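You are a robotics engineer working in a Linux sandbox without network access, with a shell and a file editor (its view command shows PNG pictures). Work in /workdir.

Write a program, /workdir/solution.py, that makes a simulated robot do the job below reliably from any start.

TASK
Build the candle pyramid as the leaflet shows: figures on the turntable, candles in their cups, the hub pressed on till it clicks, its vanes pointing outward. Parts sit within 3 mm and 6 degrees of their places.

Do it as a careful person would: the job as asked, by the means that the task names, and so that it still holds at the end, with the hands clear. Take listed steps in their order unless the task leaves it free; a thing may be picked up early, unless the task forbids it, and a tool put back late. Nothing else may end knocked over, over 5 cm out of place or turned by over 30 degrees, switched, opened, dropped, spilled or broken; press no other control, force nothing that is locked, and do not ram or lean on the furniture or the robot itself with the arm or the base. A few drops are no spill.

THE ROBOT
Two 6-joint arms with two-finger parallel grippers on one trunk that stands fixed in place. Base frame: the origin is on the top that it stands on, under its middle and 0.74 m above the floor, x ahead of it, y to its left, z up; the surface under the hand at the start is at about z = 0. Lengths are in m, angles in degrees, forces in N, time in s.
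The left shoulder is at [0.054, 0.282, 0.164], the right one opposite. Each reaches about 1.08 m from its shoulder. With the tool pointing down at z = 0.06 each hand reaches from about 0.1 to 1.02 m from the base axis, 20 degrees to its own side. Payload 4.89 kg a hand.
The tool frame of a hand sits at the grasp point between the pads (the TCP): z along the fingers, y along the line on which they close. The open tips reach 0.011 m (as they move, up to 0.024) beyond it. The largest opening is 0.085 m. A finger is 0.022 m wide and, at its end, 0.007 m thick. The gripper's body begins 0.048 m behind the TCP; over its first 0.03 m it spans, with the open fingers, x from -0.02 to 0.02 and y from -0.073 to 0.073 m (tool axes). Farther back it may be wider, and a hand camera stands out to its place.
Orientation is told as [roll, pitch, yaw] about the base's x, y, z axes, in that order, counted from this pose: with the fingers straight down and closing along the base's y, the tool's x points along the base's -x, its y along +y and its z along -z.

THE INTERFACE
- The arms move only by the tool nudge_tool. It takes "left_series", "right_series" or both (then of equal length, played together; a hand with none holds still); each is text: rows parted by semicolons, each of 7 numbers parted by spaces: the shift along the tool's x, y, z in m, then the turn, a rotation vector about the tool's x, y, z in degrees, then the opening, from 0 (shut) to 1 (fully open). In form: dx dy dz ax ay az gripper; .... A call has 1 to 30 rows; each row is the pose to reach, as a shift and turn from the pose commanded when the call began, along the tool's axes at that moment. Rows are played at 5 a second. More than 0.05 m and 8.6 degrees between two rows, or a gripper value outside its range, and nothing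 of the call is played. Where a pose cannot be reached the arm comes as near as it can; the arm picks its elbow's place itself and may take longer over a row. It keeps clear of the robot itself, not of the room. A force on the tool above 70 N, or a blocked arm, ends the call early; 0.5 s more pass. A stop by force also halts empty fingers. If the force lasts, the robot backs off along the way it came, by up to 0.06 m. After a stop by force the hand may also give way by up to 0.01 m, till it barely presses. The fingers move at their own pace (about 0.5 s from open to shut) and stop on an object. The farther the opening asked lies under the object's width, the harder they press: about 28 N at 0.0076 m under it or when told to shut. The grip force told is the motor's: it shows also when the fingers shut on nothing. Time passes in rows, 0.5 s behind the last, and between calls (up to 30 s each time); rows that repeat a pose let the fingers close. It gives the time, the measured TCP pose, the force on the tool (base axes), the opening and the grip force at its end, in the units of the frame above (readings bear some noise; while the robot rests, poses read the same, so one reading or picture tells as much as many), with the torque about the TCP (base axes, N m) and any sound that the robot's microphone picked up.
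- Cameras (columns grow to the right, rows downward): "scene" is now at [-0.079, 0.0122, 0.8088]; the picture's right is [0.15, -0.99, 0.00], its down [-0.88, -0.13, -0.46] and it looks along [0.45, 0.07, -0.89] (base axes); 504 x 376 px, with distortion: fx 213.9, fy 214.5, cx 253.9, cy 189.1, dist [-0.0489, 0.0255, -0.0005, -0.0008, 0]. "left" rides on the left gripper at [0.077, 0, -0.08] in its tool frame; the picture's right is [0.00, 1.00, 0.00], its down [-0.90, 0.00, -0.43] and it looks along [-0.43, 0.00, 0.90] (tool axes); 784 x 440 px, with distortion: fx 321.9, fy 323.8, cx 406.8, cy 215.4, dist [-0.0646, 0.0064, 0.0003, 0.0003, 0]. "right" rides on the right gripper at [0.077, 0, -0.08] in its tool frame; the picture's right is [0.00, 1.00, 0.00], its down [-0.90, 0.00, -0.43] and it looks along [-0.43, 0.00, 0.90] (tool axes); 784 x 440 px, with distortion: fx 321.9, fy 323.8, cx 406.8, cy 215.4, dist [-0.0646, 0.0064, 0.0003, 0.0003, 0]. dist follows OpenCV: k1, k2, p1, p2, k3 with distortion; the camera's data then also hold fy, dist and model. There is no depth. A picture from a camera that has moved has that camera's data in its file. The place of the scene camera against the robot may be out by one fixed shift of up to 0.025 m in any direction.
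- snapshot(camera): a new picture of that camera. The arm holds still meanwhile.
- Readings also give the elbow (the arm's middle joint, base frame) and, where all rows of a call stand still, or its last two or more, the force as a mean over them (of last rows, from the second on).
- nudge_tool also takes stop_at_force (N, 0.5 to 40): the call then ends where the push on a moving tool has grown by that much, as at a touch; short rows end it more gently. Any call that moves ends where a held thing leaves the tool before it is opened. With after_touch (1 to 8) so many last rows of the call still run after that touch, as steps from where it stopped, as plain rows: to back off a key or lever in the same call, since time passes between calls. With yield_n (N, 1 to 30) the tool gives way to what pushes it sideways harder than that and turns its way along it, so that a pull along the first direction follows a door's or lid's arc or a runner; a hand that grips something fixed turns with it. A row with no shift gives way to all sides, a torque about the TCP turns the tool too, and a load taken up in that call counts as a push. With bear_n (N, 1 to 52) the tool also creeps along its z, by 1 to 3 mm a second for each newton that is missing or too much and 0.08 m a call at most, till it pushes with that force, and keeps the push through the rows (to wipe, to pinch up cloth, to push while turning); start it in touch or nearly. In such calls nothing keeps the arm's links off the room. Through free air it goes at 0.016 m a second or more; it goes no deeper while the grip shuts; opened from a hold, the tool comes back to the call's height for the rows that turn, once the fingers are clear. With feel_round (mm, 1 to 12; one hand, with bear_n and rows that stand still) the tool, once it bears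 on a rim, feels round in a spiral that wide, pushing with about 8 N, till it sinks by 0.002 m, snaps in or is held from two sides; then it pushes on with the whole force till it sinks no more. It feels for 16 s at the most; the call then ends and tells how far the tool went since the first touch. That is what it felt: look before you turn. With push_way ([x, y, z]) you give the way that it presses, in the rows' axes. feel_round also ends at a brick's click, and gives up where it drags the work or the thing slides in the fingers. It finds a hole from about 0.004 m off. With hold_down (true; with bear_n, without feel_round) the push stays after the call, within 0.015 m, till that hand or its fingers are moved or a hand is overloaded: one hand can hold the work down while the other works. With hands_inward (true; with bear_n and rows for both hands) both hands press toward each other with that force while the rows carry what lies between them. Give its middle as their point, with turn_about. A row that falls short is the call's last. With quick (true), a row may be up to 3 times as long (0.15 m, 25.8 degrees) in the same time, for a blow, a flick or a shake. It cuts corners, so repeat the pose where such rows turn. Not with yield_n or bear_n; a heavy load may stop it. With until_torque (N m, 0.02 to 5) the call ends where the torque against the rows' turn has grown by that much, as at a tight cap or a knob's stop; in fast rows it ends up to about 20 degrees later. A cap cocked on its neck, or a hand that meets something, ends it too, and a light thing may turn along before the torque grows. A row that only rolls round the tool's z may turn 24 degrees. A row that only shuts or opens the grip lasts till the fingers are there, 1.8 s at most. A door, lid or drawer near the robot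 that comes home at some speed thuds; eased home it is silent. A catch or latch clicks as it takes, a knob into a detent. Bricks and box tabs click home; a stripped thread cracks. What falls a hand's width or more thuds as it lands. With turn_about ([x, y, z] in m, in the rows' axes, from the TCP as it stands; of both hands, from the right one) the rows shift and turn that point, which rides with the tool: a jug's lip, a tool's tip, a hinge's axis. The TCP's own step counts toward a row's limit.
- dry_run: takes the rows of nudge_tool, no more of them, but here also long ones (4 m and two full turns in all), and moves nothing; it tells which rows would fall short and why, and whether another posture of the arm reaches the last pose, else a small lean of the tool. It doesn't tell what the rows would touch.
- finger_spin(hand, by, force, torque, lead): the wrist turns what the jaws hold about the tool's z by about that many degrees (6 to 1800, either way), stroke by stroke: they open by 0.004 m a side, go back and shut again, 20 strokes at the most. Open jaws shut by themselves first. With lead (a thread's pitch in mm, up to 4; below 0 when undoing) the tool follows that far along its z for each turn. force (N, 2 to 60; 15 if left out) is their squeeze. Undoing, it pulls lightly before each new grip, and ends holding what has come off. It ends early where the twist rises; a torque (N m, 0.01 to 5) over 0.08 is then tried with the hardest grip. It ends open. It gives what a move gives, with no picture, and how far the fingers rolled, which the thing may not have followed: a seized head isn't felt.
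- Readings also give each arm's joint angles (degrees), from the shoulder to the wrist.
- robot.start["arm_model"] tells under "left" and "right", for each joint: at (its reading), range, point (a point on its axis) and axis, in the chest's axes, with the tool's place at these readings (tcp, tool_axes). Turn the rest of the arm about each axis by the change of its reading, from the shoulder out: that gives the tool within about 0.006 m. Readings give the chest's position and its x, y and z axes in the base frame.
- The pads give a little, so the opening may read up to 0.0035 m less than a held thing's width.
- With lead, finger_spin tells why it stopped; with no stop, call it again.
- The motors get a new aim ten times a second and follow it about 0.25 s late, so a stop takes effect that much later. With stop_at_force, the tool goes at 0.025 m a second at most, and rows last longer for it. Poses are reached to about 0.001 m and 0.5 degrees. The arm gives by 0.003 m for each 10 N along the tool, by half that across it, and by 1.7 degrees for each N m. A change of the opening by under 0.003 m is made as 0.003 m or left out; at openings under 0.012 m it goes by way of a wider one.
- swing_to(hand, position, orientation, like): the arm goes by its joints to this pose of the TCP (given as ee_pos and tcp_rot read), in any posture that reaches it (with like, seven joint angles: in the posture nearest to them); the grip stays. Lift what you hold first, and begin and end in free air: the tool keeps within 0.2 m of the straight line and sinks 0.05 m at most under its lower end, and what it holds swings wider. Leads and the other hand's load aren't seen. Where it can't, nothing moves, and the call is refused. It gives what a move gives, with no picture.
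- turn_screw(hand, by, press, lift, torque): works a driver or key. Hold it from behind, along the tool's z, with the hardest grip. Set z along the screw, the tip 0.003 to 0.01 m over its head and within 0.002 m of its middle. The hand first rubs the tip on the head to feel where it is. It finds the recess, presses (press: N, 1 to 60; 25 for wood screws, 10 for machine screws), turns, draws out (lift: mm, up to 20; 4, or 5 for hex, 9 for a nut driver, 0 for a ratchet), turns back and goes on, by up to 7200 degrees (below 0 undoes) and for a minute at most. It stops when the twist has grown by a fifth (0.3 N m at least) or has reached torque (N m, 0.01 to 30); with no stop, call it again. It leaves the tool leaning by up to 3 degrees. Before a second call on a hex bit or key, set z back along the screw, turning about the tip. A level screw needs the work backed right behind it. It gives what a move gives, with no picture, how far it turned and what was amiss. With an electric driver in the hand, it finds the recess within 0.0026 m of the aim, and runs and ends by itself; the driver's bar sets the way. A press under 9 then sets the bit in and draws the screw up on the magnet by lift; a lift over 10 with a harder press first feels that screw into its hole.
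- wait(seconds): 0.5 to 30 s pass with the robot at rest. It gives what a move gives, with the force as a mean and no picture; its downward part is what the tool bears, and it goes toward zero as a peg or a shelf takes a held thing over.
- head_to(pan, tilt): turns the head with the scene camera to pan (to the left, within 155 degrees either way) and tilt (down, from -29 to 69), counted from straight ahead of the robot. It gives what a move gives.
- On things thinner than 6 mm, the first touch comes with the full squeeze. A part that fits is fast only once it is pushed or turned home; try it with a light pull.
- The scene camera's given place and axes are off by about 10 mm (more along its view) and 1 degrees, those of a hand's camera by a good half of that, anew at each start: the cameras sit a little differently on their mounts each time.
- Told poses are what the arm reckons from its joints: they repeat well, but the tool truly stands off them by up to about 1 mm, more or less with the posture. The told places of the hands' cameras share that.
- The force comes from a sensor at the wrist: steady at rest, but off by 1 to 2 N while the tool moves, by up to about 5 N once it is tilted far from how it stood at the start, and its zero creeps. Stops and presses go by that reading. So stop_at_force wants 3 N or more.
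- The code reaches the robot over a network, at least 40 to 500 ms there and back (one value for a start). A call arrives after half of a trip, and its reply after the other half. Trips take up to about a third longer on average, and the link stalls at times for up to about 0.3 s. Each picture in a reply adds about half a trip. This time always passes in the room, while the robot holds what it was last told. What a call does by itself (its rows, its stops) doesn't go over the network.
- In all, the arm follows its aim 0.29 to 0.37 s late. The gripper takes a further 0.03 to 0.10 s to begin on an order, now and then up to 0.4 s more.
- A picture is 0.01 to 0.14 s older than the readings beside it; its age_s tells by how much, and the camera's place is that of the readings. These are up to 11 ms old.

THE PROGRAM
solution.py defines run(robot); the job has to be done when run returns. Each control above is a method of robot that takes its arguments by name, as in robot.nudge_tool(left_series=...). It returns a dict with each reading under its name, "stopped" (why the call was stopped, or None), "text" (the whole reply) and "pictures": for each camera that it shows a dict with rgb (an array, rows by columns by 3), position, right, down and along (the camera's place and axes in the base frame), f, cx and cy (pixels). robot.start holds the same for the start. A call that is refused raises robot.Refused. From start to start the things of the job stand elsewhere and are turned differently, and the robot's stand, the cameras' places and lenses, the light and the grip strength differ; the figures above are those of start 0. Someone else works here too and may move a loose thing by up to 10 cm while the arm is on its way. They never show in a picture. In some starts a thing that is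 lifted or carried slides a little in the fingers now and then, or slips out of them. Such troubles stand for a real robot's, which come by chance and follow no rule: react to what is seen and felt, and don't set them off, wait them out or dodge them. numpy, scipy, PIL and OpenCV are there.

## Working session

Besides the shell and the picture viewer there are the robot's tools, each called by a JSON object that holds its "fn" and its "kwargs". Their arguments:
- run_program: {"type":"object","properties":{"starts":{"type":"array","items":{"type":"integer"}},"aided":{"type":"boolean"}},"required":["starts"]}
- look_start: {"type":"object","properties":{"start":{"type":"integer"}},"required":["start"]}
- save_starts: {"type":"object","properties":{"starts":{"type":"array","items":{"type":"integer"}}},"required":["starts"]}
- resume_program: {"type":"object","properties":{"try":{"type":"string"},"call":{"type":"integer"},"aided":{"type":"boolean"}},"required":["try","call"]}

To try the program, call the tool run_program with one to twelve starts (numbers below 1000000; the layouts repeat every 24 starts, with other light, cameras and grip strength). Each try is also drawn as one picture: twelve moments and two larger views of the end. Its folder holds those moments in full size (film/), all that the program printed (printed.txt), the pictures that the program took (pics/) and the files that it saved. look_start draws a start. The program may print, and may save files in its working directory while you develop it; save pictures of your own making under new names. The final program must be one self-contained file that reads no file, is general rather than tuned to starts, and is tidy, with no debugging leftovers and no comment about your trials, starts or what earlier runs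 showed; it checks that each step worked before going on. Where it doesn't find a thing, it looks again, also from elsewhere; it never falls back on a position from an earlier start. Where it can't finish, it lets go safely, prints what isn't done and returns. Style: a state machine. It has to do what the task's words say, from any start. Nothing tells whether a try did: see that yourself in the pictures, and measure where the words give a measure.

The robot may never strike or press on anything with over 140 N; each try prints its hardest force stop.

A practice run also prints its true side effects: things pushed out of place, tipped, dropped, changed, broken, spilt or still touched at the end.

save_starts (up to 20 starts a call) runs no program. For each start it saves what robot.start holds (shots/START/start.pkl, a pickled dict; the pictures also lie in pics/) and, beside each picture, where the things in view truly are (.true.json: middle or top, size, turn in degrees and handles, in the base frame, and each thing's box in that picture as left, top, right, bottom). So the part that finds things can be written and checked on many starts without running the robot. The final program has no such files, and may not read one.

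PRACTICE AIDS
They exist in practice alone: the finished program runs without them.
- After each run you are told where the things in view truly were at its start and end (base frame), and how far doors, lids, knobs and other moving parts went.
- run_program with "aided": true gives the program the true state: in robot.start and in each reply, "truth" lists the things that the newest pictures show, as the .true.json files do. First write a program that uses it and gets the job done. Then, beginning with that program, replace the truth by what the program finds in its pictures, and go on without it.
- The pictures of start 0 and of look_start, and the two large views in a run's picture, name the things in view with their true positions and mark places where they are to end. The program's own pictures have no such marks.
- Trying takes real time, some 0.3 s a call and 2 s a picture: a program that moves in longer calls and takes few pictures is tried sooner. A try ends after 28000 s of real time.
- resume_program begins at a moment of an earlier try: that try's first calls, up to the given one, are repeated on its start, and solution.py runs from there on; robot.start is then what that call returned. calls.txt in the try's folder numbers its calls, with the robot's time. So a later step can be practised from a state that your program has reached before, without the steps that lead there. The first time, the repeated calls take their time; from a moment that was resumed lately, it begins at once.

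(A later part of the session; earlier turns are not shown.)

```bash
cd /workdir; cat src/g_cell.py src/h_steps.py
```

```text
# ---------------------------------------------------------------- the work cell

SURE_TABLE = np.array([[-0.06, -0.55], [0.7, 0.53]])
PARTS = (TURNTABLE, HUB, CANDLE, POST, VANE, CROSSBAR, FIR, SNOWMAN)
SPINNING = (TURNTABLE, HUB)
HOLDERS = {LONG_RACK: (CANDLE, POST), VANE_RACK: (VANE,), BLOCK: (TURNTABLE,)}
CAMERA_PLAY = doubt(1, 1, 0.15, 0.15)
PEG_PLAY = doubt(0.1, 0.3, 0.05, 0.01)
PLAY = {BASE: doubt(1, 0.05, 0.01, 0.5), TURNTABLE: doubt(0.1, 0.3, 0.05, 5), CROSSBAR: doubt(0.3, 0.3, 0.1, 0.3),
        HUB: doubt(0.3, 0.5, 0.5, 2), VANE: doubt(0.3, 0.3, 1, 1)}
BASE_VIEWS = ((0.42, 100, 0), (0.38, 170, 5), (0.4, 80, -15), (0.38, -20, 20))


class Cell:
    """Both arms and what is known of the table; moves the arms about and takes pictures."""

    def __init__(self, robot):
        self.arms = [Arm(robot, "right"), Arm(robot, "left")]
        self.things = []
        self.area, self.floor = SURE_TABLE, TALLEST_THING

    def other(self, arm):
        return self.arms[arm is self.arms[0]]

    def all(self, kind):
        return [thing for thing in self.things if thing.kind is kind]

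    @property
    def base(self):
        return self.things[0]

    def loose(self, kind):
        return [thing for thing in self.all(kind) if not thing.host]

    def is_over_base(self, thing):
        return length((thing.pose - self.base.pose)[:2, 3]) < 0.09

    def riders(self, host):
        return [thing for thing in self.things if thing.rides_on(host) and thing is not host]

    def load(self, arm):
        return [thing for thing in self.things if thing.host is arm]

    def bodies(self, arm):
        return [(thing.kind, thing.local, 1) for thing in arm.hand(np.eye(4)) + self.load(arm)]

    def forget(self, lost):
        self.things = [thing for thing in self.things if not thing.rides_on(lost)]

    def room(self, arm, without=None, other_poses=()):
        other = self.other(arm)
        things = [thing for thing in self.things if thing.host is not arm and thing is not without]
        things += [Thing(MAST, shift())] + [Thing(PROP, leaflet.pose) for leaflet in self.all(LEAFLET)]
        beads = [some + [0, 0, 0, SELF_MARGIN] for some in arm_beads(other, [other.pose, *other_poses])]
        slabs = [thing for thing in things if thing.kind in (BASE, *HOLDERS)]
        return Room(arm, np.concatenate(skin_beads(things) + beads), self.floor, slabs, self.area)

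    def rooms(self, without=None):
        return {arm: self.room(arm, without) for arm in self.arms}

    def free_spots(self, without):
        """For each arm, the place on its side of the table that is farthest from everything."""
        taken = cKDTree(np.concatenate(skin_beads(thing for thing in self.things if thing is not without))[:, :2])
        grid = np.mgrid[0.24:0.59:0.02, -0.43:0.0:0.02].reshape(2, -1).T
        return [spots[taken.query(spots)[0].argmax()] for spots in (grid * arm.linkage.mirror[:2] for arm in self.arms)]

    def travel(self, arm, goals, least=ENOUGH, onward=lambda goal: []):
        """Takes an arm to the first of the goals that it can get to and go on from. Tells whether there was one."""
        room, bodies = self.room(arm), self.bodies(arm)
        free = (goal for goal in goals if room.clearance([goal], bodies, least) >= least)
        for goal in itertools.islice(free, 10):
            for route in itertools.islice(room.routes(arm.aim, goal, bodies, 0.025 if self.load(arm) else 0.04), 3):
                if arm.can_play(route + onward(goal)):
                    if not arm.play(route):
                        raise Setback(f"the {arm.side} arm was held up: {arm.reply['stopped']}")
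                    return True
        return False

    def withdraw(self, arm):
        """Draws a hand gently out of a tight place: straight up with a load, else along its fingers."""
        if not self.load(arm) and not arm.opening:
            arm.open_to(arm.width + RELEASE_SPARE)
        if self.room(arm).clearance([arm.aim], self.bodies(arm), ENOUGH) < ENOUGH:
            arm.slide(*(raised if self.load(arm) else backed_off)(arm.aim, STANDOFF))

    def rise(self, arm):
        """Takes an arm straight up, as far as it goes toward its resting height."""
        self.travel(arm, [shift(z=height - arm.pose[2, 3]) @ arm.pose for height in (0.6, 0.52, 0.44)], TIGHT)

    def park(self, arm):
        goals = [tool_pose(np.array([x, y, z]) * arm.linkage.mirror)
                 for z in (0.58, 0.45) for x, y in ((0.45, -0.35), (0.48, -0.24), (0.55, -0.15), (0.58, -0.48))]
        if min(length(goal[:3, 3] - arm.pose[:3, 3]) for goal in goals[:2]) > 0.02 and not self.travel(arm, goals):
            self.rise(arm)

    def park_both(self):
        """Takes both arms out of the way; one of them may first have to let the other pass."""
        for arm in self.arms * 2:
            self.park(arm)

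    def look(self, arm):
        picture = arm.picture()
        if arm.table is None:
            arm.table = table_tint(picture["rgb"])
        return Shot(picture, arm.mount, arm.table, [thing for each in self.arms for thing in each.hand(each.pose)])

    def view(self, arm, target, distance, yaw, pitch):
        """A list of one picture of a place from about this distance and side, or of none."""
        changes = sorted(itertools.product((1.0, 1.2, 1.45), spread(160, 20), spread(45, 15)),
                         key=lambda change: np.abs(change) @ [5, 1 / 40, 1 / 15])
        yaw *= arm.linkage.mirror[1]
        goals = (viewing_pose(target, distance * farther, yaw + aside, pitch + lean) for farther, aside, lean in changes)
        return [self.look(arm)] if self.travel(arm, goals) else []

    def survey(self):
        """Looks the table over with each camera, calibrates them on the base and notes what stands where."""
        views, self.things = [], []
        for arm in self.arms:
            arm.mount = np.eye(4)
            arm.play(straight(arm.aim, shift(z=max(0.0, self.floor + 0.08 - arm.aim[2, 3])) @ arm.aim, 0.04))
        for arm in self.arms:
            self.rise(self.other(arm))
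            if self.all(TURNTABLE) or views:
                self.park(self.other(arm))
            shots = []
            for x, y, yaw, pitch in ((0.36, -0.1, 0, 22), (0.36, -0.36, 0, 22), (0.22, 0.15, 75, 0)):
                shots += self.view(arm, np.array([x, y, 0.0]) * arm.linkage.mirror, 0.5, yaw, pitch)
            for base in self.all(BASE) or guesses(BASE, shift(), shots, self.area, 1):
                for side in BASE_VIEWS:
                    shots += self.view(arm, base.middle, *side)
            views.append(shots)
            base = calibrate(views, self.area)
            if base is None:
                raise Setback("the base is not seen well enough")
            self.things = [base] + search(TURNTABLE, sum(views, []), self.area, [base])
        shots = sum(views, [])
        self.area = table_area(shots)
        for _ in range(2):
            self.take_stock((LEAFLET, *PARTS), shots)
            refine_mounts(views, self.things)
        for arm, some in zip(self.arms, views):
            arm.mount = inverse(some[0].told) @ some[0].pose
        self.seek((LEAFLET, *PARTS), self.base.middle, shots)
        self.note_holders()
        self.take_stock([BLOCK], shots)
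        self.floor = 0.0

    def note_holders(self):
        """A length of rack lies under each part that stands off the table, in line with the next such part."""
        for holder, kinds in HOLDERS.items():
            places = [thing.pose[:2, 3] for thing in self.things if thing.kind in kinds and thing.pose[2, 3] > 0.004]
            for place in places:
                x, y = sorted(places - place, key=length)[:2][-1]
                self.things.append(Thing(holder, shift(*place) @ turn("z", np.degrees(np.arctan2(y, x)))))

    def missing(self, kinds):
        return [kind for kind in kinds if len(self.all(kind)) < kind.count]

    def take_stock(self, kinds, shots, fallen=False):
        for kind in self.missing(kinds):
            for thing in search(kind, shots, self.area, self.things, kind.count - len(self.all(kind)), fallen):
                self.things += self.examine(thing) if fallen else [thing]

    def examine(self, thing):
        """Looks at a find from nearby and from all round. Gives a list of it as it truly lies, or an empty one."""
        arm = self.arm_to_look_at(thing.middle)
        shots = [shot for yaw in (0, 115, -115) for shot in self.view(arm, thing.middle, 0.25, yaw, -5)]
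        around = thing.middle[:2] + np.array([[-1], [1]]) * (0.02 + thing.kind.radius)
        return search(thing.kind, shots, around, self.things, fallen=True) if len(shots) > 1 else [thing]

    def study_face(self, snowman):
        """Goes round the snowman until it is plain which way he looks. Tells whether that is known."""
        arm, shots = self.arm_to_look_at(snowman.middle), []
        for yaw, least in ((0, 4), (115, 4), (-115, 4), (180, 3), (60, 3), (-60, 1.5)):
            shots += self.view(arm, snowman.middle, 0.18, yaw, -20)
            if shots:
                settle(snowman, shots, self.things, doubt(1, 0.3, 1, 2))
                if is_gone(snowman, shots[-1:], self.things):
                    break
                if find_face(snowman, shots, self.things, 180, least):
                    return True
        return False

    def seek(self, kinds, near, shots=()):
        """Looks for missing things from ever more places, beginning near one."""
        shots = list(shots)
        spots = [np.r_[self.area[0] + np.ptp(self.area, axis=0) * share, 0.0]
                 for share in itertools.product((0.27, 0.73), (0.13, 0.38, 0.62, 0.87))]
        spots = [near] * 3 + sorted(spots, key=lambda spot: length(spot - near)) * 2
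        for count, spot in enumerate(spots):
            if not self.missing(kinds):
                break
            shots += self.view(self.arm_to_look_at(spot), spot, 0.36, *((0, 20), (110, 0), (-110, 5))[count % 3])
            if len(shots) > 1:
                self.take_stock(kinds, shots, not self.floor or count > 5)

    def arm_to_look_at(self, place):
        arm = self.arms[int(place[1] > 0)]
        self.make_ready_to_look(arm)
        return arm

    def make_ready_to_look(self, arm):
        self.park(self.other(arm))
        if arm.opening < FULLY_OPEN:
            self.park(arm)
            arm.open_to(FULLY_OPEN)

    def track(self, shots, loose=()):
        """Fits all that is built, and parts that may be farther off, to new pictures. Gives what is not borne out."""
        built = [thing for thing in [self.base] + self.riders(self.base) if thing not in loose]
        fit = Fit([([shot], CAMERA_PLAY) for shot in shots] + [([thing], looseness(thing)) for thing in loose]
                  + [([thing], PLAY.get(thing.kind, PEG_PLAY)) for thing in built])
        for thing in built[1:]:
            thing.local = aligned(thing.local, thing.rest)
        before = [thing.local for thing in built]
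        fit.run([*built, *loose], shots, self.things, (6, 4, 2.5, 1.5, 1.5))
        gone = [thing for thing in built if is_gone(thing, shots, self.things)]
        if gone:
            for thing, local in zip(built, before):
                thing.local = local
        return gone

    def review(self):
        """Looks at what is built from several sides. Follows the base and the turntable, and forgets what is gone."""
        base, shots = self.base, []
        for arm in self.arms:
            if not self.load(arm):
                self.make_ready_to_look(arm)
                for yaw in (60, 135):
                    shots += self.view(arm, base.middle + 0.07 * UP, 0.36, yaw, -15)
        if is_gone(base, shots, self.things):
            for found in search(BASE, shots, self.area, []):
                base.pose = nearest_alike(BASE, found.pose, base.pose)
        for thing in self.riders(base):
            if thing.kind in SPINNING and not self.riders(thing):
                find_spin(thing, shots, self.things)
            elif any(is_gone(rider, shots, self.things) for rider in self.riders(thing)):
                most_alike(thing, level_steps([(0, 0)], range(0, 360, 2)), thing.middle, shots, self.riders(thing))
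        strays = [thing for kind in PARTS for thing in self.loose(kind) if self.is_over_base(thing)]
        gone = self.track(shots, strays) + [thing for thing in strays if is_gone(thing, shots, self.things)]
        if base in gone:
            raise Setback("the base is not seen")
        for thing in gone:
            self.forget(thing)

    def watch(self, worker, part, seat, poses):
        """Brings the other hand's camera to where it sees a part and its seat from the side, with no like part behind."""
        watcher = self.other(worker)
        skins = [np.concatenate(skin_beads(things))[:, :3]
                 for things in ([part], [thing for thing in self.things if thing is not part])]
        marks = [thinned(skin[length(skin - place) < 0.045], 0.008)
                 for skin, place in zip(skins, (part.pose[:3, 3], seat[:3, 3]))]
        screens = [thing for thing in self.things if thing.kind in (POST, LEAFLET, VANE, CANDLE) and thing is not part]
        screens += worker.hand(worker.pose)
        doubles = [thing for thing in self.all(part.kind) if thing is not part]
        target = seat[:3, 3] + 0.02 * UP

        def merit(option):
            distance, yaw, pitch = option
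            eye = (viewing_pose(target, *option) @ CAMERA_IN_TOOL)[:3, 3]
            seen = np.prod([1.02 - hidden(eye, points, screens).mean() for points in marks])
            seen *= 1.02 - hidden(eye, 2 * (marks[0] - HOVER * UP) - eye, doubles).mean()
            across = abs(np.sin(np.radians(yaw - heading(worker.pose))))
            return np.sqrt(seen) * (0.3 + across) * np.sin(np.radians(25 - pitch)) / distance

        room = self.room(watcher, other_poses=poses)
        options = list(itertools.product((0.22, 0.26, 0.31, 0.37), range(0, 360, 15), (-40, -28, -15, 0)))
        free = room.arm_gaps(np.array([viewing_pose(target, *option) for option in options])) > ENOUGH
        ranked = (viewing_pose(target, *option) for option in sorted(itertools.compress(options, free), key=merit)[::-1])
        if watcher.opening < FULLY_OPEN:
            watcher.open_to(FULLY_OPEN)
        return self.travel(watcher, (goal for goal in ranked if room.strain([goal], FULLY_OPEN) < 0.5))


# ---------------------------------------------------------------- the steps of the leaflet

# A way to grip a part: the point between the pads, the width there and how far the finger tips pass it
# (millimetres), the best lean of the tool against the part, and the tool's turn about the part's x (degrees).
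Grip = collections.namedtuple("Grip", "at width depth lean roll", defaults=[0])
GRIPS = {
    TURNTABLE: [Grip((0, 0, 172), 6, 10, -15), Grip((0, 0, 95), 14, 10, -45)],
    SNOWMAN: [Grip((0, 0, 11), 25, 5, -30), Grip((0, 0, 31), 18, 8, -30)],
    FIR: [Grip((0, 0, 14.5), 28.6, 6, -30), Grip((0, 0, 28), 22.6, 6, -30)],
    POST: [Grip((0, 0, 149), 16, 18, -15), Grip((0, 0, 85), 15.6, 4, -45)],
    CROSSBAR: [Grip((0, 0, 9), 25.4, 6, 0), Grip((30, 0, 9), 18, 6, 0), Grip((0, 0, 6), 12, 6, 0, 90)],
    CANDLE: [Grip((0, 0, 50), 13.6, 14, -30), Grip((0, 0, 33), 13.6, 4, -45)],
    HUB: [Grip((0, 0, 16), 52, 8, -15)],
    VANE: [Grip((18, 0, 18), 8, 4, 0), Grip((8, 0, 19), 8, 4, 0), Grip((18, 0, 18), 12, 4, 0, 90)],
}
# The roll and pitch in which a part is let go so that it falls the right way up, or nearer to that.
RIGHTING = {VANE: [(-34, 25), (-100, 30)], HUB: [(0, 0), (0, 55), (0, 90)], CROSSBAR: [(0, 0), (45, 0)],
            SNOWMAN: [(0, 0), (0, 98)]}
LEANS = spread(180, 7.5)[1:]
MOST_TILT, MOST_SLOPE, MOST_RIGHTING = 70, 15, 36
PAD_GAP, DROP = 0.0025, 0.012


def grip_spins(kind):
    return np.array(spins({VANE: 1, CROSSBAR: 2}.get(kind, 24)))


def is_steep(tools):
    return angle_between(tools[:, :3, 2], -UP) < MOST_TILT


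@functools.cache
def holds(kind):
    """(awkwardness, grip, tool pose in the part's frame) wherever the pads alone touch the part."""
    result = []
    for (rank, grip), lean, back in itertools.product(enumerate(GRIPS[kind]), LEANS, range(1 + (kind is VANE))):
        tool = shift(*np.array(grip.at) * MM) @ turn("x", grip.roll) @ tool_pose((0, 0, 0), 180 * back, lean)
        tool = tool @ shift(z=(grip.depth - finger_tip(grip.width)) * MM)
        skin = apply(inverse(tool), kind.skin)
        if all(solid.distance(skin).min() > (TIGHT if body is PALM else 0.0)
               for body in hand_kinds(round(grip.width) + 4) for solid in body.solids):
            result.append((1.5 * rank + abs(lean - grip.lean) / 25 + 0.6 * back, grip, tool))
    return result


class Grasp:
    """A way to take a part, and how awkward it is.

    pick and tool are the tool's poses in the part's frame before and after the pads shut. end is the
    pose that it brings the part to, and stopover where it lays the part down, if not on its seat.
    """

    def __init__(self, arm, tool, grip, cost):
        self.arm, self.tool, self.width, self.cost = arm, tool, grip.width * MM, cost
        self.centre = (finger_tip(grip.width) - grip.depth) * MM * UP
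        self.most_righting = MOST_RIGHTING / (3 if grip.roll else 1)
        self.pick = self.way = self.opening = self.end = self.stopover = None
        self.uses = 0

    def suit_ground(self, room, part):
        """Keeps the pads off what the part lies on: they take it less deep, and roll a vane up as they shut."""
        pose = part.pose @ self.tool
        slope = 90 - angle_between(pose[:3, 1], UP)
        righting = (slope - np.clip(slope, -MOST_SLOPE, MOST_SLOPE)) * (part.kind is VANE)
        roll = np.radians(righting) * unit(np.cross(UP, pose[:3, 1]))
        pose = motion(np.r_[0, 0, 0, roll], point(pose, self.centre)) @ pose
        pads = np.concatenate([hand_kinds(round((self.width + spare) / MM))[0].corners for spare in (0, PICK_SPARES[1])])
        upward = unit(pose[2, :3] * [1, 0, 1])
        rise = max(0.0, PAD_GAP - room.heights(apply(pose, pads)).min()) / (upward @ pose[2, :3])
        self.tool, self.pick = (each @ shift(*upward * rise) for each in (self.tool, inverse(part.pose) @ pose))
        self.cost += rise / 0.005 + (abs(slope) + max(0.0, angle_between(pose[:3, 2], -UP) - 45)) / 15
        return abs(righting) < self.most_righting and np.max((self.centre - pads) @ upward) - rise > MM

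    def plan_way_in(self, room, part):
        """Chooses the side from which the hand comes, and how wide open it is. Tells whether there is any."""
        pose, least = part.pose @ self.pick, np.inf
        for (narrow, spare), (aslant, way) in itertools.product(enumerate(PICK_SPARES), enumerate((-pose[:3, 2], UP))):
            cost = 0.8 * narrow + 0.3 * aslant
            if cost < least:
                cost += room.strain(shifted(pose, way, 0.0, 0.03, STANDOFF) + raised(pose, LIFT), self.width + spare)
            if cost < least:
                least, self.way, self.opening = cost, way, self.width + spare
        self.cost += least + abs(room.linkage.joints(pose[None])[0][0, 5]) / 20
        return least < np.inf


class Step:
    """A kind of part, the kind that takes it, its seat there and how deep it goes in (millimetres).

    push is the force that it needs, and sag the angle by which it hangs in its seat.
    """

    def __init__(self, kind, host, place, depth, angle=0, push=0, sag=0):
        self.kind, self.host, self.depth, self.push = kind, host, depth * MM, push
        self.local = turn("z", angle) @ shift(*np.array(place) * MM)
        self.rest = self.local @ turn("y", sag)
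        self.part = None

    def seat(self, cell):
        return cell.all(self.host)[0].pose @ self.local

    def seats(self, cell):
        return self.seat(cell) @ np.array(spins(self.kind.turns or 24))

    def seat_for(self, cell, part):
        return nearest_alike(self.kind, self.seat(cell), part.pose)

    def is_seated(self, cell, part):
        miss = difference(self.seat_for(cell, part), part.pose)
        return length(miss[:3]) < 0.0025 and np.degrees(length(miss[3:5 if self.kind in SPINNING else 6])) < 5.5

    def complete(self, cell, part):
        part.attach(cell.all(self.host)[0])
        self.part, part.rest = part, self.rest

    def working_poses(self, tool):
        return backed_off(tool, 0.0, 0.03, STANDOFF) + raised(tool, self.depth + HOVER)

    def placing_cost(self, room, tool, width):
        """Leaning toward the watching arm, or turning the own camera to its line, costs extra."""
        sideways = 0.4 * abs(tool[1, 0]) + max(0.0, -tool[1, 2] * room.linkage.mirror[1])
        return room.strain(self.working_poses(tool), width + RELEASE_SPARE) + sideways

    def grasps(self, rooms, part, seats, whim=0):
        """Ways to take a part so that it can be put on one of the seats, the easiest first, give or take a whim."""
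        @functools.cache
        def placing(arm, width, *tool):
            return self.placing_cost(rooms[arm], np.reshape(tool, (4, 4)), width)

        options = [(cost + whim * DICE.random() + (part.pose[1, 3] * arm.linkage.mirror[1] > 0), arm, grip, tool)
                   for arm in rooms for cost, grip, tool in holds(part.kind)]
        found = []
        for cost, arm, grip, tool in sorted(options, key=lambda option: option[0]):
            while found and found[0].cost < cost:
                yield found.pop(0)
            tools = grip_spins(part.kind) @ tool
            for grasp in (Grasp(arm, each, grip, cost) for each in tools[is_steep(part.pose @ tools)]):
                ends = seats[is_steep(seats @ grasp.tool)]
                if len(ends) and grasp.suit_ground(rooms[arm], part):
                    costs = [placing(arm, grasp.width, *np.round(end @ grasp.tool, 6).flat) for end in ends]
                    grasp.end = ends[np.argmin(costs)]
                    grasp.cost += min(costs) + whim * DICE.random()
                    if grasp.cost < np.inf and grasp.plan_way_in(rooms[arm], part):
                        bisect.insort(found, grasp, key=lambda each: each.cost)
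        yield from found

    def ease(self, rooms, part, seats):
        return -next((grasp.cost for grasp in self.grasps(rooms, part, seats)), np.inf)

    def ways_to_take(self, cell, part, whim):
        """Grasps that lead straight to the seat, and then such as lay the part down where it is easier to take."""
        rooms, kind, seats = cell.rooms(part), part.kind, self.seats(cell)
        yield from itertools.islice(self.grasps(rooms, part, seats, whim), 10)
        for rest in [kind.resting(*angles, 0) for angles in RIGHTING.get(kind, ())] or kind.lies[:1]:
            centred = shift(*-point(rest, kind.middle)[:2]) @ rest
            stopovers = [shift(*spot) @ spin @ centred for spot in cell.free_spots(part) for spin in spins(8)]
            for stopover in sorted(stopovers, key=lambda pose: -self.ease(rooms, Thing(kind, pose), seats)):
                for grasp in itertools.islice(self.grasps(rooms, part, shift(z=DROP) @ stopover @ grip_spins(kind)), 2):
                    grasp.stopover = shift(z=-DROP) @ grasp.end
                    yield grasp


def leaflet_steps():
    return ([Step(TURNTABLE, BASE, (0, 0, 16), 18)]
            + [Step(kind, TURNTABLE, (33, 0, 27.5), 10.5, angle) for kind, angle in ((SNOWMAN, -90), (FIR, 90))]
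            + [Step(POST, BASE, (*socket, 16), 16) for socket in SOCKETS]
            + [Step(CROSSBAR, BASE, (0, 0, 170), 46)]
            + [Step(CANDLE, BASE, (*cup, 16), 13) for cup in CUPS]
            + [Step(HUB, TURNTABLE, (0, 0, 188.5), 11.5, push=30)]
            + [Step(VANE, HUB, (17.5, 0, 12.6), 12, angle, sag=4) for angle in (0, 180, 60, 240, 120, 300)])
```

```bash
cd /workdir; cat src/d_kinematics.py src/e_arm.py src/f_room.py
```

```text
# ---------------------------------------------------------------- kinematics

class Linkage:
    """One arm in its elbow-up posture. The left one is worked out as the right one's mirror image."""

    def __init__(self, model, chest):
        used = [i for i, axis in enumerate(model["axis"]) if any(axis)]
        pivots = np.array(model["point"])[used] + chest
        axes = unit(np.array(model["axis"])[used])
        across = axes[1]
        links = np.diff(pivots, axis=0)
        flat = length(links - np.outer(links @ across, across))
        self.mirror = np.array([1.0, -np.sign(pivots[0, 1]), 1.0])
        self.foot = pivots[0] * self.mirror
        self.upper, self.fore = flat[1], flat[2]
        self.wrist = abs(links[4] @ axes[4])
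        self.offsets = np.abs((pivots - pivots[0]) @ across)
        self.hand = abs((np.array(model["tcp"]) + chest - pivots[4]) @ axes[5])
        self.limits = np.radians(np.array(model["range"])[used] + [5.0, -5.0])
        self.limits[2, 0] = np.radians(14.0)
        self.limits[4] = np.radians([20.0, 160.0])

    @staticmethod
    def _axes(pan):
        zero = np.zeros_like(pan)
        return np.stack([np.cos(pan), np.sin(pan), zero], -1), np.stack([-np.sin(pan), np.cos(pan), zero], -1)

    def joints(self, poses):
        """Joint angles for a stack of tool poses, and which of the poses are in reach."""
        x, z, place = (poses[:, :3, k] * self.mirror for k in (0, 2, 3))
        centre = place - self.hand * z - self.foot
        sine = self.offsets[5] / np.maximum(length(centre[:, :2]), 1e-6)
        pan = np.arctan2(centre[:, 1], centre[:, 0]) - np.arcsin(np.minimum(sine, 1.0))
        ahead, across = self._axes(pan)
        lean = np.sum(z * across, 1)
        normal = unit(across * lean[:, None] - z)
        out = np.cross(across, normal)
        dip = np.arctan2(np.sum(normal * ahead, 1), normal[:, 2])
        knuckle = centre - self.wrist * out
        far, high = np.sum(knuckle * ahead, 1), knuckle[:, 2]
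        cosine = (far ** 2 + high ** 2 - self.upper ** 2 - self.fore ** 2) / (2 * self.upper * self.fore)
        elbow = np.arccos(np.clip(cosine, -1.0, 1.0))
        lift = np.arctan2(far, high) - np.arctan2(self.fore * np.sin(elbow), self.upper + self.fore * np.cos(elbow))
        roll = np.arctan2(np.sum(x * np.cross(out, z), 1), -np.sum(x * out, 1))
        angles = np.stack([pan, lift, elbow, lift + elbow - dip, np.arccos(np.clip(lean, -1.0, 1.0)), roll], 1)
        within = (angles > self.limits[:, 0]) & (angles < self.limits[:, 1])
        return angles, within.all(1) & (sine < 0.8)

    def _chain(self, angles):
        pan, lift, elbow, nod = angles.T[:4, :, None]
        ahead, across = self._axes(pan[:, 0])
        bend = self.foot + self.upper * (ahead * np.sin(lift) + UP * np.cos(lift))
        knuckle = bend + self.fore * (ahead * np.sin(lift + elbow) + UP * np.cos(lift + elbow))
        dip = lift + elbow - nod
        return across, ahead * np.cos(dip) - UP * np.sin(dip), bend, knuckle

    def poses(self, angles):
        across, out, _, knuckle = self._chain(angles)
        swing, roll = angles.T[4:, :, None]
        z = across * np.cos(swing) - np.cross(out, across) * np.sin(swing)
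        x = np.cross(out, z) * np.sin(roll) - out * np.cos(roll)
        place = knuckle + self.offsets[5] * across + self.wrist * out + self.hand * z
        x, z, place = x * self.mirror, z * self.mirror, place * self.mirror
        poses = np.tile(np.eye(4), (len(angles), 1, 1))
        poses[:, :3] = np.stack([x, np.cross(z, x), z, place], -1)
        return poses

    def capsules(self, angles):
        """(ends, other ends, radius) of the foot, shoulder, upper arm, elbow, forearm and two wrist links."""
        across, out, bend, knuckle = self._chain(angles)
        foot = np.broadcast_to(self.foot, bend.shape)
        upper, wrist = self.offsets[1] * across, knuckle + self.offsets[5] * across
        links = [(foot - 0.15 * UP, foot + 0.02 * UP, 0.062),
                 (foot + 0.038 * across, foot + 0.158 * across, 0.06),
                 (foot + upper, bend + upper, 0.05),
                 (bend, bend + 0.147 * across, 0.06),
                 (bend, knuckle, 0.042),
                 (knuckle - 0.013 * across, wrist, 0.04),
                 (wrist - 0.01 * out, wrist + 0.11 * out, 0.04)]
        return [(a * self.mirror, b * self.mirror, radius) for a, b, radius in links]


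def capsule_distance(points, a, b, radius):
    """Distances of points (k, n, 3) from one capsule, or from k capsules."""
    offset, axis = points - a[..., None, :], (b - a)[..., None, :]
    share = np.clip(np.sum(offset * axis, -1) / np.sum(axis * axis, -1), 0.0, 1.0)
    return length(offset - share[..., None] * axis) - radius


# ---------------------------------------------------------------- arms

FULLY_OPEN = 0.085
PICK_SPARES, RELEASE_SPARE = (0.022, 0.01), 0.008
STANDOFF, LIFT, HOVER = 0.07, 0.03, 0.025
MOST_ROWS = 30


class Setback(Exception):
    """A step did not go as planned."""


def rows_needed(poses, pace):
    """The running count of rows along a stack of poses, at so many metres a row."""
    shifts = length(np.diff(poses[:, :3, 3], axis=0))
    turns = Rotation.from_matrix(poses[1:, :3, :3] @ poses[:-1, :3, :3].swapaxes(1, 2)).magnitude()
    return np.r_[0.0, np.cumsum(np.maximum(shifts / pace, np.degrees(turns) / min(7.5, pace / MM)))]


def straight(start, end, pace):
    count = int(rows_needed(np.array([start, end]), pace)[-1]) + 1
    return line(start, end, np.arange(1, count + 1) / count)


class Arm:
    """One arm with its gripper and its camera. aim is the commanded pose of the tool, pose the true one."""

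    def __init__(self, robot, side):
        self.robot, self.side, self.reply = robot, side, robot.start
        self.linkage = Linkage(robot.start["arm_model"][side], np.array(robot.start["chest position"]))
        self.aim = self.pose = camera_pose(robot.start["pictures"][side]) @ inverse(CAMERA_IN_TOOL)
        self.opening = FULLY_OPEN
        self.mount, self.table = np.eye(4), None
        self.heard = ""

    def reading(self, name):
        return self.reply[f"{self.side}_{name}"]

    @property
    def width(self):
        return float(np.clip(self.reading("grip_width"), 0.0, FULLY_OPEN))

    def hand(self, pose):
        return [Thing(kind, pose) for kind in hand_kinds(round(self.width / MM))]

    def picture(self):
        """A new picture. Its camera's place also tells the tool's pose more finely than a reading does."""
        picture = self.robot.snapshot(camera=self.side)["pictures"][self.side]
        self.found_at(camera_pose(picture) @ inverse(CAMERA_IN_TOOL))
        return picture

    def found_at(self, pose):
        """Takes note of a measured pose. The tool lands within a millimetre of its aim, now here and now there."""
        self.aim, self.pose = shift(*np.clip((self.aim - pose)[:3, 3], -0.25 * MM, 0.25 * MM)) @ pose, pose

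    def series(self, poses):
        steps = inverse(self.aim) @ np.array(poses)
        turns = Rotation.from_matrix(steps[:, :3, :3]).as_rotvec(degrees=True)
        for before, row in itertools.pairwise(turns):
            if length(row - before) > 180:
                row -= 360 * unit(row)
        rows = np.c_[steps[:, :3, 3], turns, np.full(len(steps), self.opening / FULLY_OPEN)]
        return {f"{self.side}_series": "; ".join(" ".join(f"{value:.6f}" for value in row) for row in rows)}

    def can_play(self, poses):
        some = poses[::-(len(poses) // MOST_ROWS + 1)][::-1]
        return "would fall short" not in self.robot.dry_run(**self.series(some))["text"]

    def play(self, poses, **options):
        """Moves through the poses and comes to rest. Tells whether the tool got to the last one."""
        poses = list(poses) + [poses[-1]] * 2
        for first in range(0, len(poses), MOST_ROWS):
            rows = poses[first:first + MOST_ROWS]
            self.reply = self.robot.nudge_tool(**self.series(rows), **options)
            self.heard += str(self.reply.get("heard", ""))
            self.aim = self.pose = rows[-1]
            place, (roll, pitch, yaw) = self.reading("ee_pos"), self.reading("tcp_rot")
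            if self.reply["stopped"] or "out of reach" in self.reply["text"] or length(self.aim[:3, 3] - place) > 0.015:
                self.aim = min(rows, key=lambda row: length(row[:3, 3] - place))
                self.found_at(tool_pose(place, yaw, pitch) @ turn("x", -roll))
                return False
        return True

    def slide(self, *goals, pace=0.005, force=8):
        """Goes gently along straight lines, and stops at a touch. Tells whether it got there."""
        legs = [straight(start, end, pace) for start, end in zip((self.aim,) + goals, goals)]
        return self.play(np.concatenate(legs), stop_at_force=force)

    def open_to(self, opening):
        self.opening = min(opening, FULLY_OPEN)
        self.play([self.aim] * 3)


# ---------------------------------------------------------------- keeping clear

BARE, TIGHT, ENOUGH, AMPLE = 0.002, 0.006, 0.02, 0.03
SELF_MARGIN, TALLEST_THING, BENCH_RIM = 0.02, 0.265, 0.08


def skin_beads(things):
    return [np.pad(apply(thing.pose, thing.kind.skin), ((0, 0), (0, 1))) for thing in things]


def capsule_beads(capsules):
    """Beads along single capsules, or along each of a stack of them."""
    return [np.pad(np.linspace(a, b, int(length(b - a).max() / 0.025) + 2).reshape(-1, 3),
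                   ((0, 0), (0, 1)), constant_values=radius) for a, b, radius in capsules]


def arm_beads(arm, poses):
    hands = thinned(np.concatenate(skin_beads(thing for pose in poses for thing in arm.hand(pose))), 0.012)
    return [hands] + capsule_beads(arm.linkage.capsules(arm.linkage.joints(np.array(poses))[0]))


class Room:
    """What one arm keeps clear of: beads (x, y, z, radius), a floor with slabs on it, and what borders on the table."""

    def __init__(self, arm, beads, floor, slabs, area):
        """Where the arm stands now always counts as clear, so that it can leave."""
        self.linkage, self.beads, self.floor = arm.linkage, beads, floor
        self.slabs = [(slab.kind.solids[0], inverse(slab.pose)) for slab in slabs]
        self.corner = np.maximum(area[1], arm_beads(arm, [arm.aim])[0][:, :2].max(0) + ENOUGH)
        self.next_bench = area[0, 1] - BENCH_RIM
        self.coarse = thinned(beads[np.argsort(-beads[:, 2])], 0.02)
        self.allowance = np.maximum(0.0, TIGHT + 2 * MM - self.link_gaps(arm.aim[None]))

    def heights(self, points):
        """How far points are above the floor or a slab."""
        result = points[:, 2] - self.floor
        for solid, into in self.slabs:
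            if result.min() < solid.high[2] + AMPLE:
                over = solid.distance(apply(into, points) * [1, 1, 0]) < BARE
                result[over] = np.minimum(result[over], points[over, 2] - solid.high[2])
        return result

    def wall_gaps(self, points):
        """How far points are from the walls ahead and to the left, and from the things on the bench to the right."""
        past_bench = np.maximum(points[..., 1] - self.next_bench, points[..., 2] - TALLEST_THING)
        return np.minimum((self.corner - points[..., :2]).min(-1), past_bench)

    def link_gaps(self, poses):
        """How far each link is from things and walls, and the hand and the wrist from their own arm."""
        links = self.linkage.capsules(self.linkage.joints(poses)[0])
        hand = apply(poses, thinned(np.concatenate([kind.corners for kind in hand_kinds(85)]), 0.02))
        wrist = np.stack([end for link in links[5:] for end in link[:2]], 1)
        gaps = []
        for a, b, radius in links[1:]:
            gaps.append((capsule_distance(self.coarse[:, :3], a, b, radius + 0.01) - self.coarse[:, 3]).min(1))
            gaps.append(np.minimum(self.wall_gaps(a), self.wall_gaps(b)) - radius)
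        for a, b, radius in links[:4]:
            gaps.append(capsule_distance(hand, a, b, radius + SELF_MARGIN).min(1))
            gaps.append(capsule_distance(wrist, a, b, radius + SELF_MARGIN).min(1) - links[5][2])
        gaps.append(wrist[..., 2].min(1) - links[5][2] - self.floor)
        return np.array(gaps)

    def arm_gaps(self, poses):
        """The smallest gap of the links at each pose; below 0 where it is out of reach."""
        result, reachable = np.full(len(poses), -1.0), self.linkage.joints(poses)[1]
        result[reachable] = (self.link_gaps(poses[reachable]) + self.allowance).min(0)
        return result

    def gap(self, kind, pose):
        """How far a body is from everything else."""
        near = self.beads[length(self.beads[:, :3] - point(pose, kind.middle)) - self.beads[:, 3] < kind.radius + AMPLE]
        corners = apply(pose, kind.corners)
        gaps = [AMPLE, self.heights(corners).min(), self.wall_gaps(corners).min()]
        if len(near):
            local = (near[:, :3] - pose[:3, 3]) @ pose[:3, :3]
            gaps += [(solid.distance(local) - near[:, 3]).min() for solid in kind.solids]
        return min(gaps)

    def clearance(self, poses, bodies, least):
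        """The smallest gap of the arm and its bodies (kind, pose in the tool, weight); gives up under least."""
        result = min(AMPLE, self.arm_gaps(np.array(poses)).min())
        for pose, (kind, local, weight) in itertools.product(poses, bodies):
            if result < least:
                break
            result = min(result, weight * self.gap(kind, pose @ local))
        return result

    def strain(self, poses, width):
        """How awkward it is to work at these poses, where the hand may come closer than the arm: 0 to infinite."""
        bodies = [(kind, np.eye(4), weight) for kind, weight in zip(hand_kinds(round(width / MM)), (6, 2, 2))]
        gap = self.clearance(poses, bodies, TIGHT)
        return AMPLE / gap - 1 if gap >= TIGHT else np.inf

    def is_clear(self, poses, bodies, least):
        return all(self.clearance(some, bodies, least) >= least for some in (poses[::-4], poses))

    def ways_out(self, pose, bodies):
        """Chains of poses that lead into free air: straight up or back, and then ever more at random."""
        least = max(min(ENOUGH, self.clearance([pose], bodies, 0.0)) - 0.004, 0.0005)
        chains = [[pose]]
        for way in (UP, -pose[:3, 2]):
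            for near, far in itertools.pairwise(shifted(pose, way, 0.0, 0.05, 0.11, 0.18, 0.26, 0.36)):
                if not self.is_clear(straight(near, far, 0.025), bodies, least):
                    break
                chains.append([pose, far])
        while True:
            yield chains
            chain = chains[DICE.integers(len(chains), size=2).max()]
            onward = shifted(chain[-1], unit(DICE.normal(0.5 * UP)), 0.08)
            if self.is_clear(straight(chain[-1], *onward, 0.01), bodies, min(least, 2 * TIGHT)):
                chains.append(chain + onward)

    def swing(self, start, end, pace):
        """The poses on the way on which all joints turn evenly."""
        first, last = self.linkage.joints(np.array([start, end]))[0]
        shares = np.linspace(0.0, 1.0, 60)
        counts = rows_needed(self.linkage.poses(first + np.outer(shares, last - first)), pace)
        shares = np.interp(np.linspace(0.0, counts[-1], int(counts[-1]) + 2)[1:], counts, shares)
        return self.linkage.poses(first + np.outer(shares, last - first))

    def routes(self, start, end, bodies, pace):
        """Clear ways from one pose to another: a way out, a swing, and a way in. Narrow ones are gone slowly."""
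        def rows(chain, step):
            step = step if self.is_clear(chain, bodies, ENOUGH) else 0.01
            return [row for near, far in itertools.pairwise(chain) for row in (*straight(near, far, step), far)]

        for count, outs, ins in zip(range(200), self.ways_out(start, bodies), self.ways_out(end, bodies)):
            pairs = list(itertools.product(outs, ins))
            pairs.sort(key=lambda pair: sum(length((chain[-1] - chain[0])[:3, 3]) for chain in pair))
            if count:
                pairs = [pairs[DICE.integers(len(pairs), size=3).max()]]
            for least, step in ((ENOUGH, pace / 2 if count else pace), (TIGHT, 0.01))[:1 + (count > 60)]:
                for out, into in pairs:
                    if self.is_clear(self.swing(out[-1], into[-1], min(0.02, step)), bodies, least):
                        yield [*rows(out, step), *self.swing(out[-1], into[-1], step), into[-1],
                               *rows(into[::-1], step)]
```

```bash
cd /workdir; cat dev.sh build.sh harness.py; cat dv.py; cat pk.py; ls runs | tail -30; df -h . | tail -1
```

```text
#!/bin/bash
# dev.sh [resume-pickle] [stop-expression]
cd /workdir; ./build.sh; ./build.sh solution.py
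R=None; [ -n "$1" ] && R="'/workdir/$1'"
cat >> solution.py <<F


def run(robot):
    import sys; sys.path.insert(0,'/workdir')
    import harness; harness.drive(robot,globals(),$R,lambda job:${2:-False})
F
#!/bin/bash
cd /workdir
cat src/[a-z]_*.py > ${1:-lib.py}
"""dev wrapper: logs, pickles shots and the job's state"""
import pickle,io,time,glob,os,sys,traceback,json
import numpy as np
np.set_printoptions(suppress=True)
def pp(T):
    return f"[{T[0,3]*1e3:.1f} {T[1,3]*1e3:.1f} {T[2,3]*1e3:.1f}] yaw {np.degrees(np.arctan2(T[1,0],T[0,0])):.1f} tilt {np.degrees(np.arccos(np.clip(T[2,2],-1,1))):.1f}"
def kinds(G): return {v.name:v for v in G.values() if isinstance(v,G['Kind'])}
def dumps(obj,G):
    K=kinds(G); HK={id(k):(w,i) for w in range(86) for i,k in enumerate(G['hand_kinds'](w))}
    class P(pickle.Pickler):
        def persistent_id(s,o):
            if isinstance(o,G['Kind']): return ('hand',)+HK[id(o)] if id(o) in HK else ('kind',o.name)
            if isinstance(o,Proxy): return ('robot',)
            if isinstance(o,G['State']): return ('state',o.name)
            if isinstance(o,type) and G.get(o.__name__) is o and o.__module__==G['Kind'].__module__: return ('class',o.__name__)
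    b=io.BytesIO(); P(b).dump(obj); return b.getvalue()
def load(f,G,robot=None):
    K=kinds(G)
    class U(pickle.Unpickler):
        def persistent_load(s,p):
            return {'hand':lambda:G['hand_kinds'](p[1])[p[2]],'kind':lambda:K[p[1]],'robot':lambda:robot,'state':lambda:G['State'][p[1]],'class':lambda:G[p[1]]}[p[0]]()
    return U(open(f,'rb')).load()
class Proxy:
    def __init__(s,r,log): s.r=r; s.start=r.start; s.Refused=r.Refused; s.n=0; s.log=log; s.truth=None
    def __getattr__(s,name):
        def call(**kw):
            t=time.time(); r=getattr(s.r,name)(**kw); s.n+=1; s.last=r
            if name=='nudge_tool':
                side='left' if 'left_series' in kw else 'right'
                extra={k:v for k,v in r.items() if not k.startswith(('left_','right_','chest','head','left j','right j','stopped in')) and k not in('t','text','stopped','pictures','truth')}
                s.log(f"    #{s.n} {side[0]} {kw[side+'_series'].count(';')+1}r",{k:v for k,v in kw.items() if 'series' not in k} or '',f"t{r['t']}",r[side+'_ee_pos'],'F',r[side+'_contact_force'],'w',r[side+'_grip_width'],(r['stopped'] or '')[:110],extra or '',f'({time.time()-t:.1f}s)')
            if name=='dry_run' and 'short' in r['text']: s.log(f'    #{s.n} dry',r['text'][:200])
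            return r
        return call
def upgrade(job,G):
    for s,n in zip(job.steps,G['leaflet_steps']()):
        s.__dict__.update({k:v for k,v in n.__dict__.items() if k!='part'})
        if s.part: s.part.rest=s.rest
    if job.grasp and not hasattr(job.grasp,'uses'): job.grasp.uses=0
    if job.grasp and not hasattr(job.grasp,'pick'): job.grasp.pick=job.grasp.tool; job.grasp.stopover=None
    if not hasattr(job,'rim'): job.rim=job.step and job.step.depth
def drive(robot,G,resume=None,stop=None):
    f=open('log.txt','w'); t0=time.time()
    def log(*a): print(*a,file=f,flush=True)
    P=Proxy(robot,log); G['print']=lambda *a:(log('PRINT',*a),print(*a)); G['_log']=log
    if resume: job=load(resume,G,P); P.n=int(os.path.basename(resume).split('_')[1])
    else: job=G['Job'](P)
    upgrade(job,G)
    os.makedirs('d',exist_ok=True)
    look=G['Cell'].look
    def look2(cell,arm):
        aim=arm.aim; s=look(cell,arm); s.n=P.n
        open(f'shot_{P.n:04d}.pkl','wb').write(dumps(dict(picture=P.last['pictures'][arm.side],mount=arm.mount,table=arm.table,hands=s.hands,job=job,side=arm.side,truth=P.last.get('truth')),G))
        log(f'    #{P.n} look {arm.side[0]}',pp(arm.pose),'off aim',np.round((arm.pose-aim)[:3,3]*1e3,1)); return s
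    G['Cell'].look=look2
    agree=G['agreement']
    def agree2(thing,shots,others,**k):
        a=agree(thing,shots,others,**k); who=[sys._getframe(i).f_code.co_name for i in (1,2,3)]
        if not {'search','calibrate','best_agreeing','find_spin'}&set(who) and not (k and a>0.6): log(f'      agree {thing.kind.name} {a:.2f}',pp(thing.pose))
        return a
    G['agreement']=agree2
    measure=G['Job'].measure
    def measure2(job,*a,**k):
        old=job.part.local; measure(job,*a,**k); seat=job.step.seat_for(job.cell,job.part); d=G['difference'](seat,job.part.pose); h=G['difference'](old,job.part.local)
        log('      off seat',np.round(d[:3]*1e3,2),np.round(np.degrees(d[3:]),1),'change',np.round(h[:3]*1e3,1),np.round(np.degrees(h[3:]),1)); return seat
    G['Job'].measure=measure2
    if os.path.exists('/workdir/drop.txt'):
        chance=eval(open('/workdir/drop.txt').read()); rng=np.random.default_rng(int(abs(sum(robot.start['pictures']['left']['rgb'][:9,:9].ravel().tolist()))) if robot.start.get('pictures',{}).get('left') else chance.get('seed',0))
        play=G['Arm'].play; dropped=set()
        def play2(arm,poses,**o):
            if job.state.name=='CARRY' and job.cell.load(arm) and job.step not in dropped and rng.random()<chance.get(job.part.kind.name,0):
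                dropped.add(job.step); poses=list(poses); play(arm,poses[:1+int(rng.random()*chance.get('far',0.8)*len(poses))])
                log('FORCED DROP',job.part.kind.name,pp(job.part.pose))
                for arm.opening in (min(0.085,arm.width+0.012),0.0): play(arm,[arm.aim]*3)
                arm.reply['stopped']='forced drop'; return False
            return play(arm,poses,**o)
        G['Arm'].play=play2
    examine=G['Cell'].examine
    def examine2(cell,thing):
        r=examine(cell,thing); log('EXAMINED',thing.kind.name,pp(thing.pose),'->',[(pp(t.pose),np.round(G['Rotation'].from_matrix(t.pose[:3,:3]).as_euler('xyz',degrees=True))) for t in r]); return r
    G['Cell'].examine=examine2
    for arm in job.cell.arms: arm.reply={k:v for k,v in arm.reply.items() if k not in('pictures','arm_model')}
    try:
        while job.state.name!='DONE':
            open(f'job_{P.n:04d}_{job.state.name}.pkl','wb').write(dumps(job,G))
            log(f'{job.state.name} #{P.n} {job.step.kind.name if job.step else ""} real {time.time()-t0:.0f} cpu {time.process_time():.0f}')
            if stop and stop(job): break
            job.advance()
    except Exception:
        log(traceback.format_exc()); print(traceback.format_exc()[-900:])
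    print('done',sum(bool(s.part) for s in job.steps),'calls',P.n,f'real {time.time()-t0:.0f} cpu {time.process_time():.0f}')
import pickle,glob,time,sys
from lib import *
import lib
np.set_printoptions(suppress=True,precision=4,linewidth=200)
def mount0(side):
    x=np.load('/workdir/cal0.npy'); m=x[:6] if side=='left' else x[6:12]
    return motion(m,np.zeros(3))
def raw(f):
    d=pickle.load(open(f,'rb')); side=list(d['pictures'])[0]; return d,side,d['pictures'][side]
_T={}
def ld(f,mount=None,table=None):
    d,side,p=raw(f)
    if mount is None: mount=mount0(side)
    if table is None:
        if side not in _T: _T[side]=table_tint(raw(sorted(glob.glob(f'/workdir/runs/005_start0/base_{side}*.pkl'))[0])[2]['rgb'])
        table=_T[side]
    s=Shot(p,mount,table,[]); s.rgb=p['rgb']; s.d=d; s.side=side; return s
def save(im,f='/workdir/v/m.png'): cv2.imwrite(f,np.ascontiguousarray(im[...,::-1]))
def hs(l):
    h=max(i.shape[0] for i in l); return np.hstack([np.pad(i,((0,h-i.shape[0]),(0,4),(0,0))) for i in l])
def vs(l):
    h=max(i.shape[1] for i in l); return np.vstack([np.pad(i,((0,4),(0,h-i.shape[1]),(0,0))) for i in l])
def overlay(shot,things,others=(),scale=3,box=None,pad=15,found=True,size=None):
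    E=[Edges(shot,t,others,2) for t in things]
    P=[shot.project(apply(e.thing.pose,e.points)) for e in E]
    A=np.concatenate(P+[np.zeros((0,2))])
    if box is None: box=[*np.maximum(A.min(0)-pad,0).astype(int),*np.minimum(A.max(0)+pad,shot.size).astype(int)] if len(A) else [0,0,*shot.size]
    if size: scale=min(size[0]/(box[2]-box[0]),size[1]/(box[3]-box[1]))
    rgb=getattr(shot,'rgb',None)
    if rgb is None: rgb=shot.image.clip(0,255).astype(np.uint8)
    im=cv2.resize(rgb[box[1]:box[3],box[0]:box[2]],None,fx=scale,fy=scale,interpolation=cv2.INTER_CUBIC)
    f=lambda p:tuple(int(round(v)) for v in (p-box[:2]+0.5)*scale-0.5)
    for e,p in zip(E,P):
        for a,b,w,g in zip(p,e.found,e.weights,e.agreement):
            cv2.circle(im,f(a),1 if scale>2 else 0,(0,255,255) if g>0.5 else (255,0,255),-1)
    return np.ascontiguousarray(im[::-1,::-1])
def pp(T):
    return f"[{T[0,3]*1e3:.1f} {T[1,3]*1e3:.1f} {T[2,3]*1e3:.1f}] yaw {heading(T):.1f} tilt {angle_between(T[:3,2],UP):.1f}"
def ortho(s,o,ax,ay,w,h,res,step=0.01):
    X,Y=np.meshgrid(np.arange(-w,w,res),np.arange(h[1],h[0],-res))
    uv=s.project(np.array(o)+X[...,None]*np.array(ax)+Y[...,None]*np.array(ay))
    im=sample(s.rgb,uv).copy(); ov=im.copy()
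    for k in np.arange(-int(w/step),int(w/step)+1):
        u=int(round((k*step+w)/res)); cv2.line(ov,(u,0),(u,9999),(0,255,255),1); cv2.putText(im,str(int(round(k*step*1000))),(u+1,10),0,0.33,(255,255,0))
    for k in np.arange(int(h[0]/step),int(h[1]/step)+1):
        v=int(round((h[1]-k*step)/res)); cv2.line(ov,(0,v),(9999,v),(0,255,255),1); cv2.putText(im,str(int(round(k*step*1000))),(1,v-1),0,0.33,(255,255,0))
    return cv2.addWeighted(im,0.85,ov,0.15,0)
import harness
def LJ(f): return harness.load(glob.glob(f)[0],vars(lib))
def LS(f):
    d=LJ(f); s=Shot(d['picture'],d['mount'],d['table'],d['hands']); s.rgb=d['picture']['rgb']; s.job=d['job']; s.side=d['side']; s.truth=d['truth']; return s
def byname(job): 
    for t in job.cell.things: print(t.kind.name,pp(t.pose))
def survey_shots(run):
    job=LJ(f'runs/{run}*/job_*CHOOSE.pkl') if 0 else harness.load(sorted(glob.glob(f'runs/{run}/job_*CHOOSE.pkl'))[0],vars(lib))
    n=sorted(glob.glob(f'runs/{run}/job_*CHOOSE.pkl'))[0].split('_')[-2]
    S=[LS(f) for f in sorted(glob.glob(f'runs/{run}/shot_*.pkl')) if f[-8:-4]<=n]
    for s in S: s.pose=s.told@job.cell.arms[s.side=='left'].mount
    return job,S
def pairs(run):
    """(job after, two shots) for every two-view measurement"""
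    fs=sorted(glob.glob(f'runs/{run}*/shot_*.pkl')); N=[int(f[-8:-4]) for f in fs]
    for i in range(len(fs)-1):
        if N[i+1]==N[i]+1: yield N[i],fs[i],fs[i+1]
def pair(run,n,fit=True):
    S=[LS(f'runs/{run}*/shot_{k:04d}.pkl') for k in (n,n+1)]; j=S[1].job; c=j.cell
    harness.upgrade(j,vars(lib))
    if fit: c.track(S,[j.part])
    return j,S
def zoom(s,things,others,at,r,size=380):
    c=s.project(at); r=int(r/length(s.local(at))*322); box=[max(0,int(c[0])-r),max(0,int(c[1])-r),min(784,int(c[0])+r),min(440,int(c[1])+r)]
    return overlay(s,things,others,box=box,size=(size,size))
from dv import *
import why
def picks(c,part,top=4):
    out=[]
    for arm in c.arms:
        room=c.room(arm,without=part); room.without=part
        for cost,grip,tool in holds(part.kind):
            tools=grip_spins(part.kind)@tool
            for each in tools[is_steep(part.pose@tools)]:
                g=Grasp(arm,each,grip,cost)
                if not g.suit_ground(room,part): continue
                p=part.pose@g.pick
                a=max(why.why(c,arm,room,shifted(p,way,0,.03,STANDOFF)+raised(p,LIFT),g.width+PICK_SPARES[1]) for way in (-p[:3,2],UP))
                out.append((a[0],f"{arm.side[0]} g{GRIPS[part.kind].index(grip)} t{angle_between(p[:3,2],-UP):.0f} {why.f(a)}"))
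    out.sort(reverse=True)
    return f"{sum(o[0]>=TIGHT for o in out)}/{len(out)} "+' | '.join(o[1] for o in out[:top])
def cases():
    for s in (94,97,102,96,98,101,103):
        seen=[]
        for f in sorted(glob.glob(f'runs/030_start{s}/job_*_APPROACH.pkl')):
            j=LJ(f); c=j.cell; harness.upgrade(j,vars(lib))
            for a in c.arms: a.aim=a.pose=tool_pose(np.array([0.45,-0.35,0.58])*a.linkage.mirror)
            for p in c.loose(j.step.kind):
                if p.kind is not TURNTABLE and angle_between(p.pose[:3,2],UP)>20 and not any(length(p.middle-x)<.01 for x in seen):
                    seen.append(p.middle); yield s,f,j,p
if __name__=='__main__':
    for s,f,j,p in cases():
        print(s,f[-17:-13],p.kind.name,pp(p.pose),picks(j.cell,p))
029_start83
029_start84
029_start85
029_start86
029_start87
029_start88
029_start89
029_start90
029_start91
029_start93
030_start100
030_start101
030_start102
030_start103
030_start94
030_start95
030_start96
030_start97
030_start98
030_start99
031_start104
031_start105
031_start106
031_start107
031_start108
031_start109
031_start110
031_start111
031_start112
031_start124
/dev/vda        252G   16G   67G  19% /
```

```bash
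cd /workdir; ./dev.sh "" "job.steps[2].part"; tail -5 solution.py
```

```text
def run(robot):
    import sys; sys.path.insert(0,'/workdir')
    import harness; harness.drive(robot,globals(),None,lambda job:job.steps[2].part)
```

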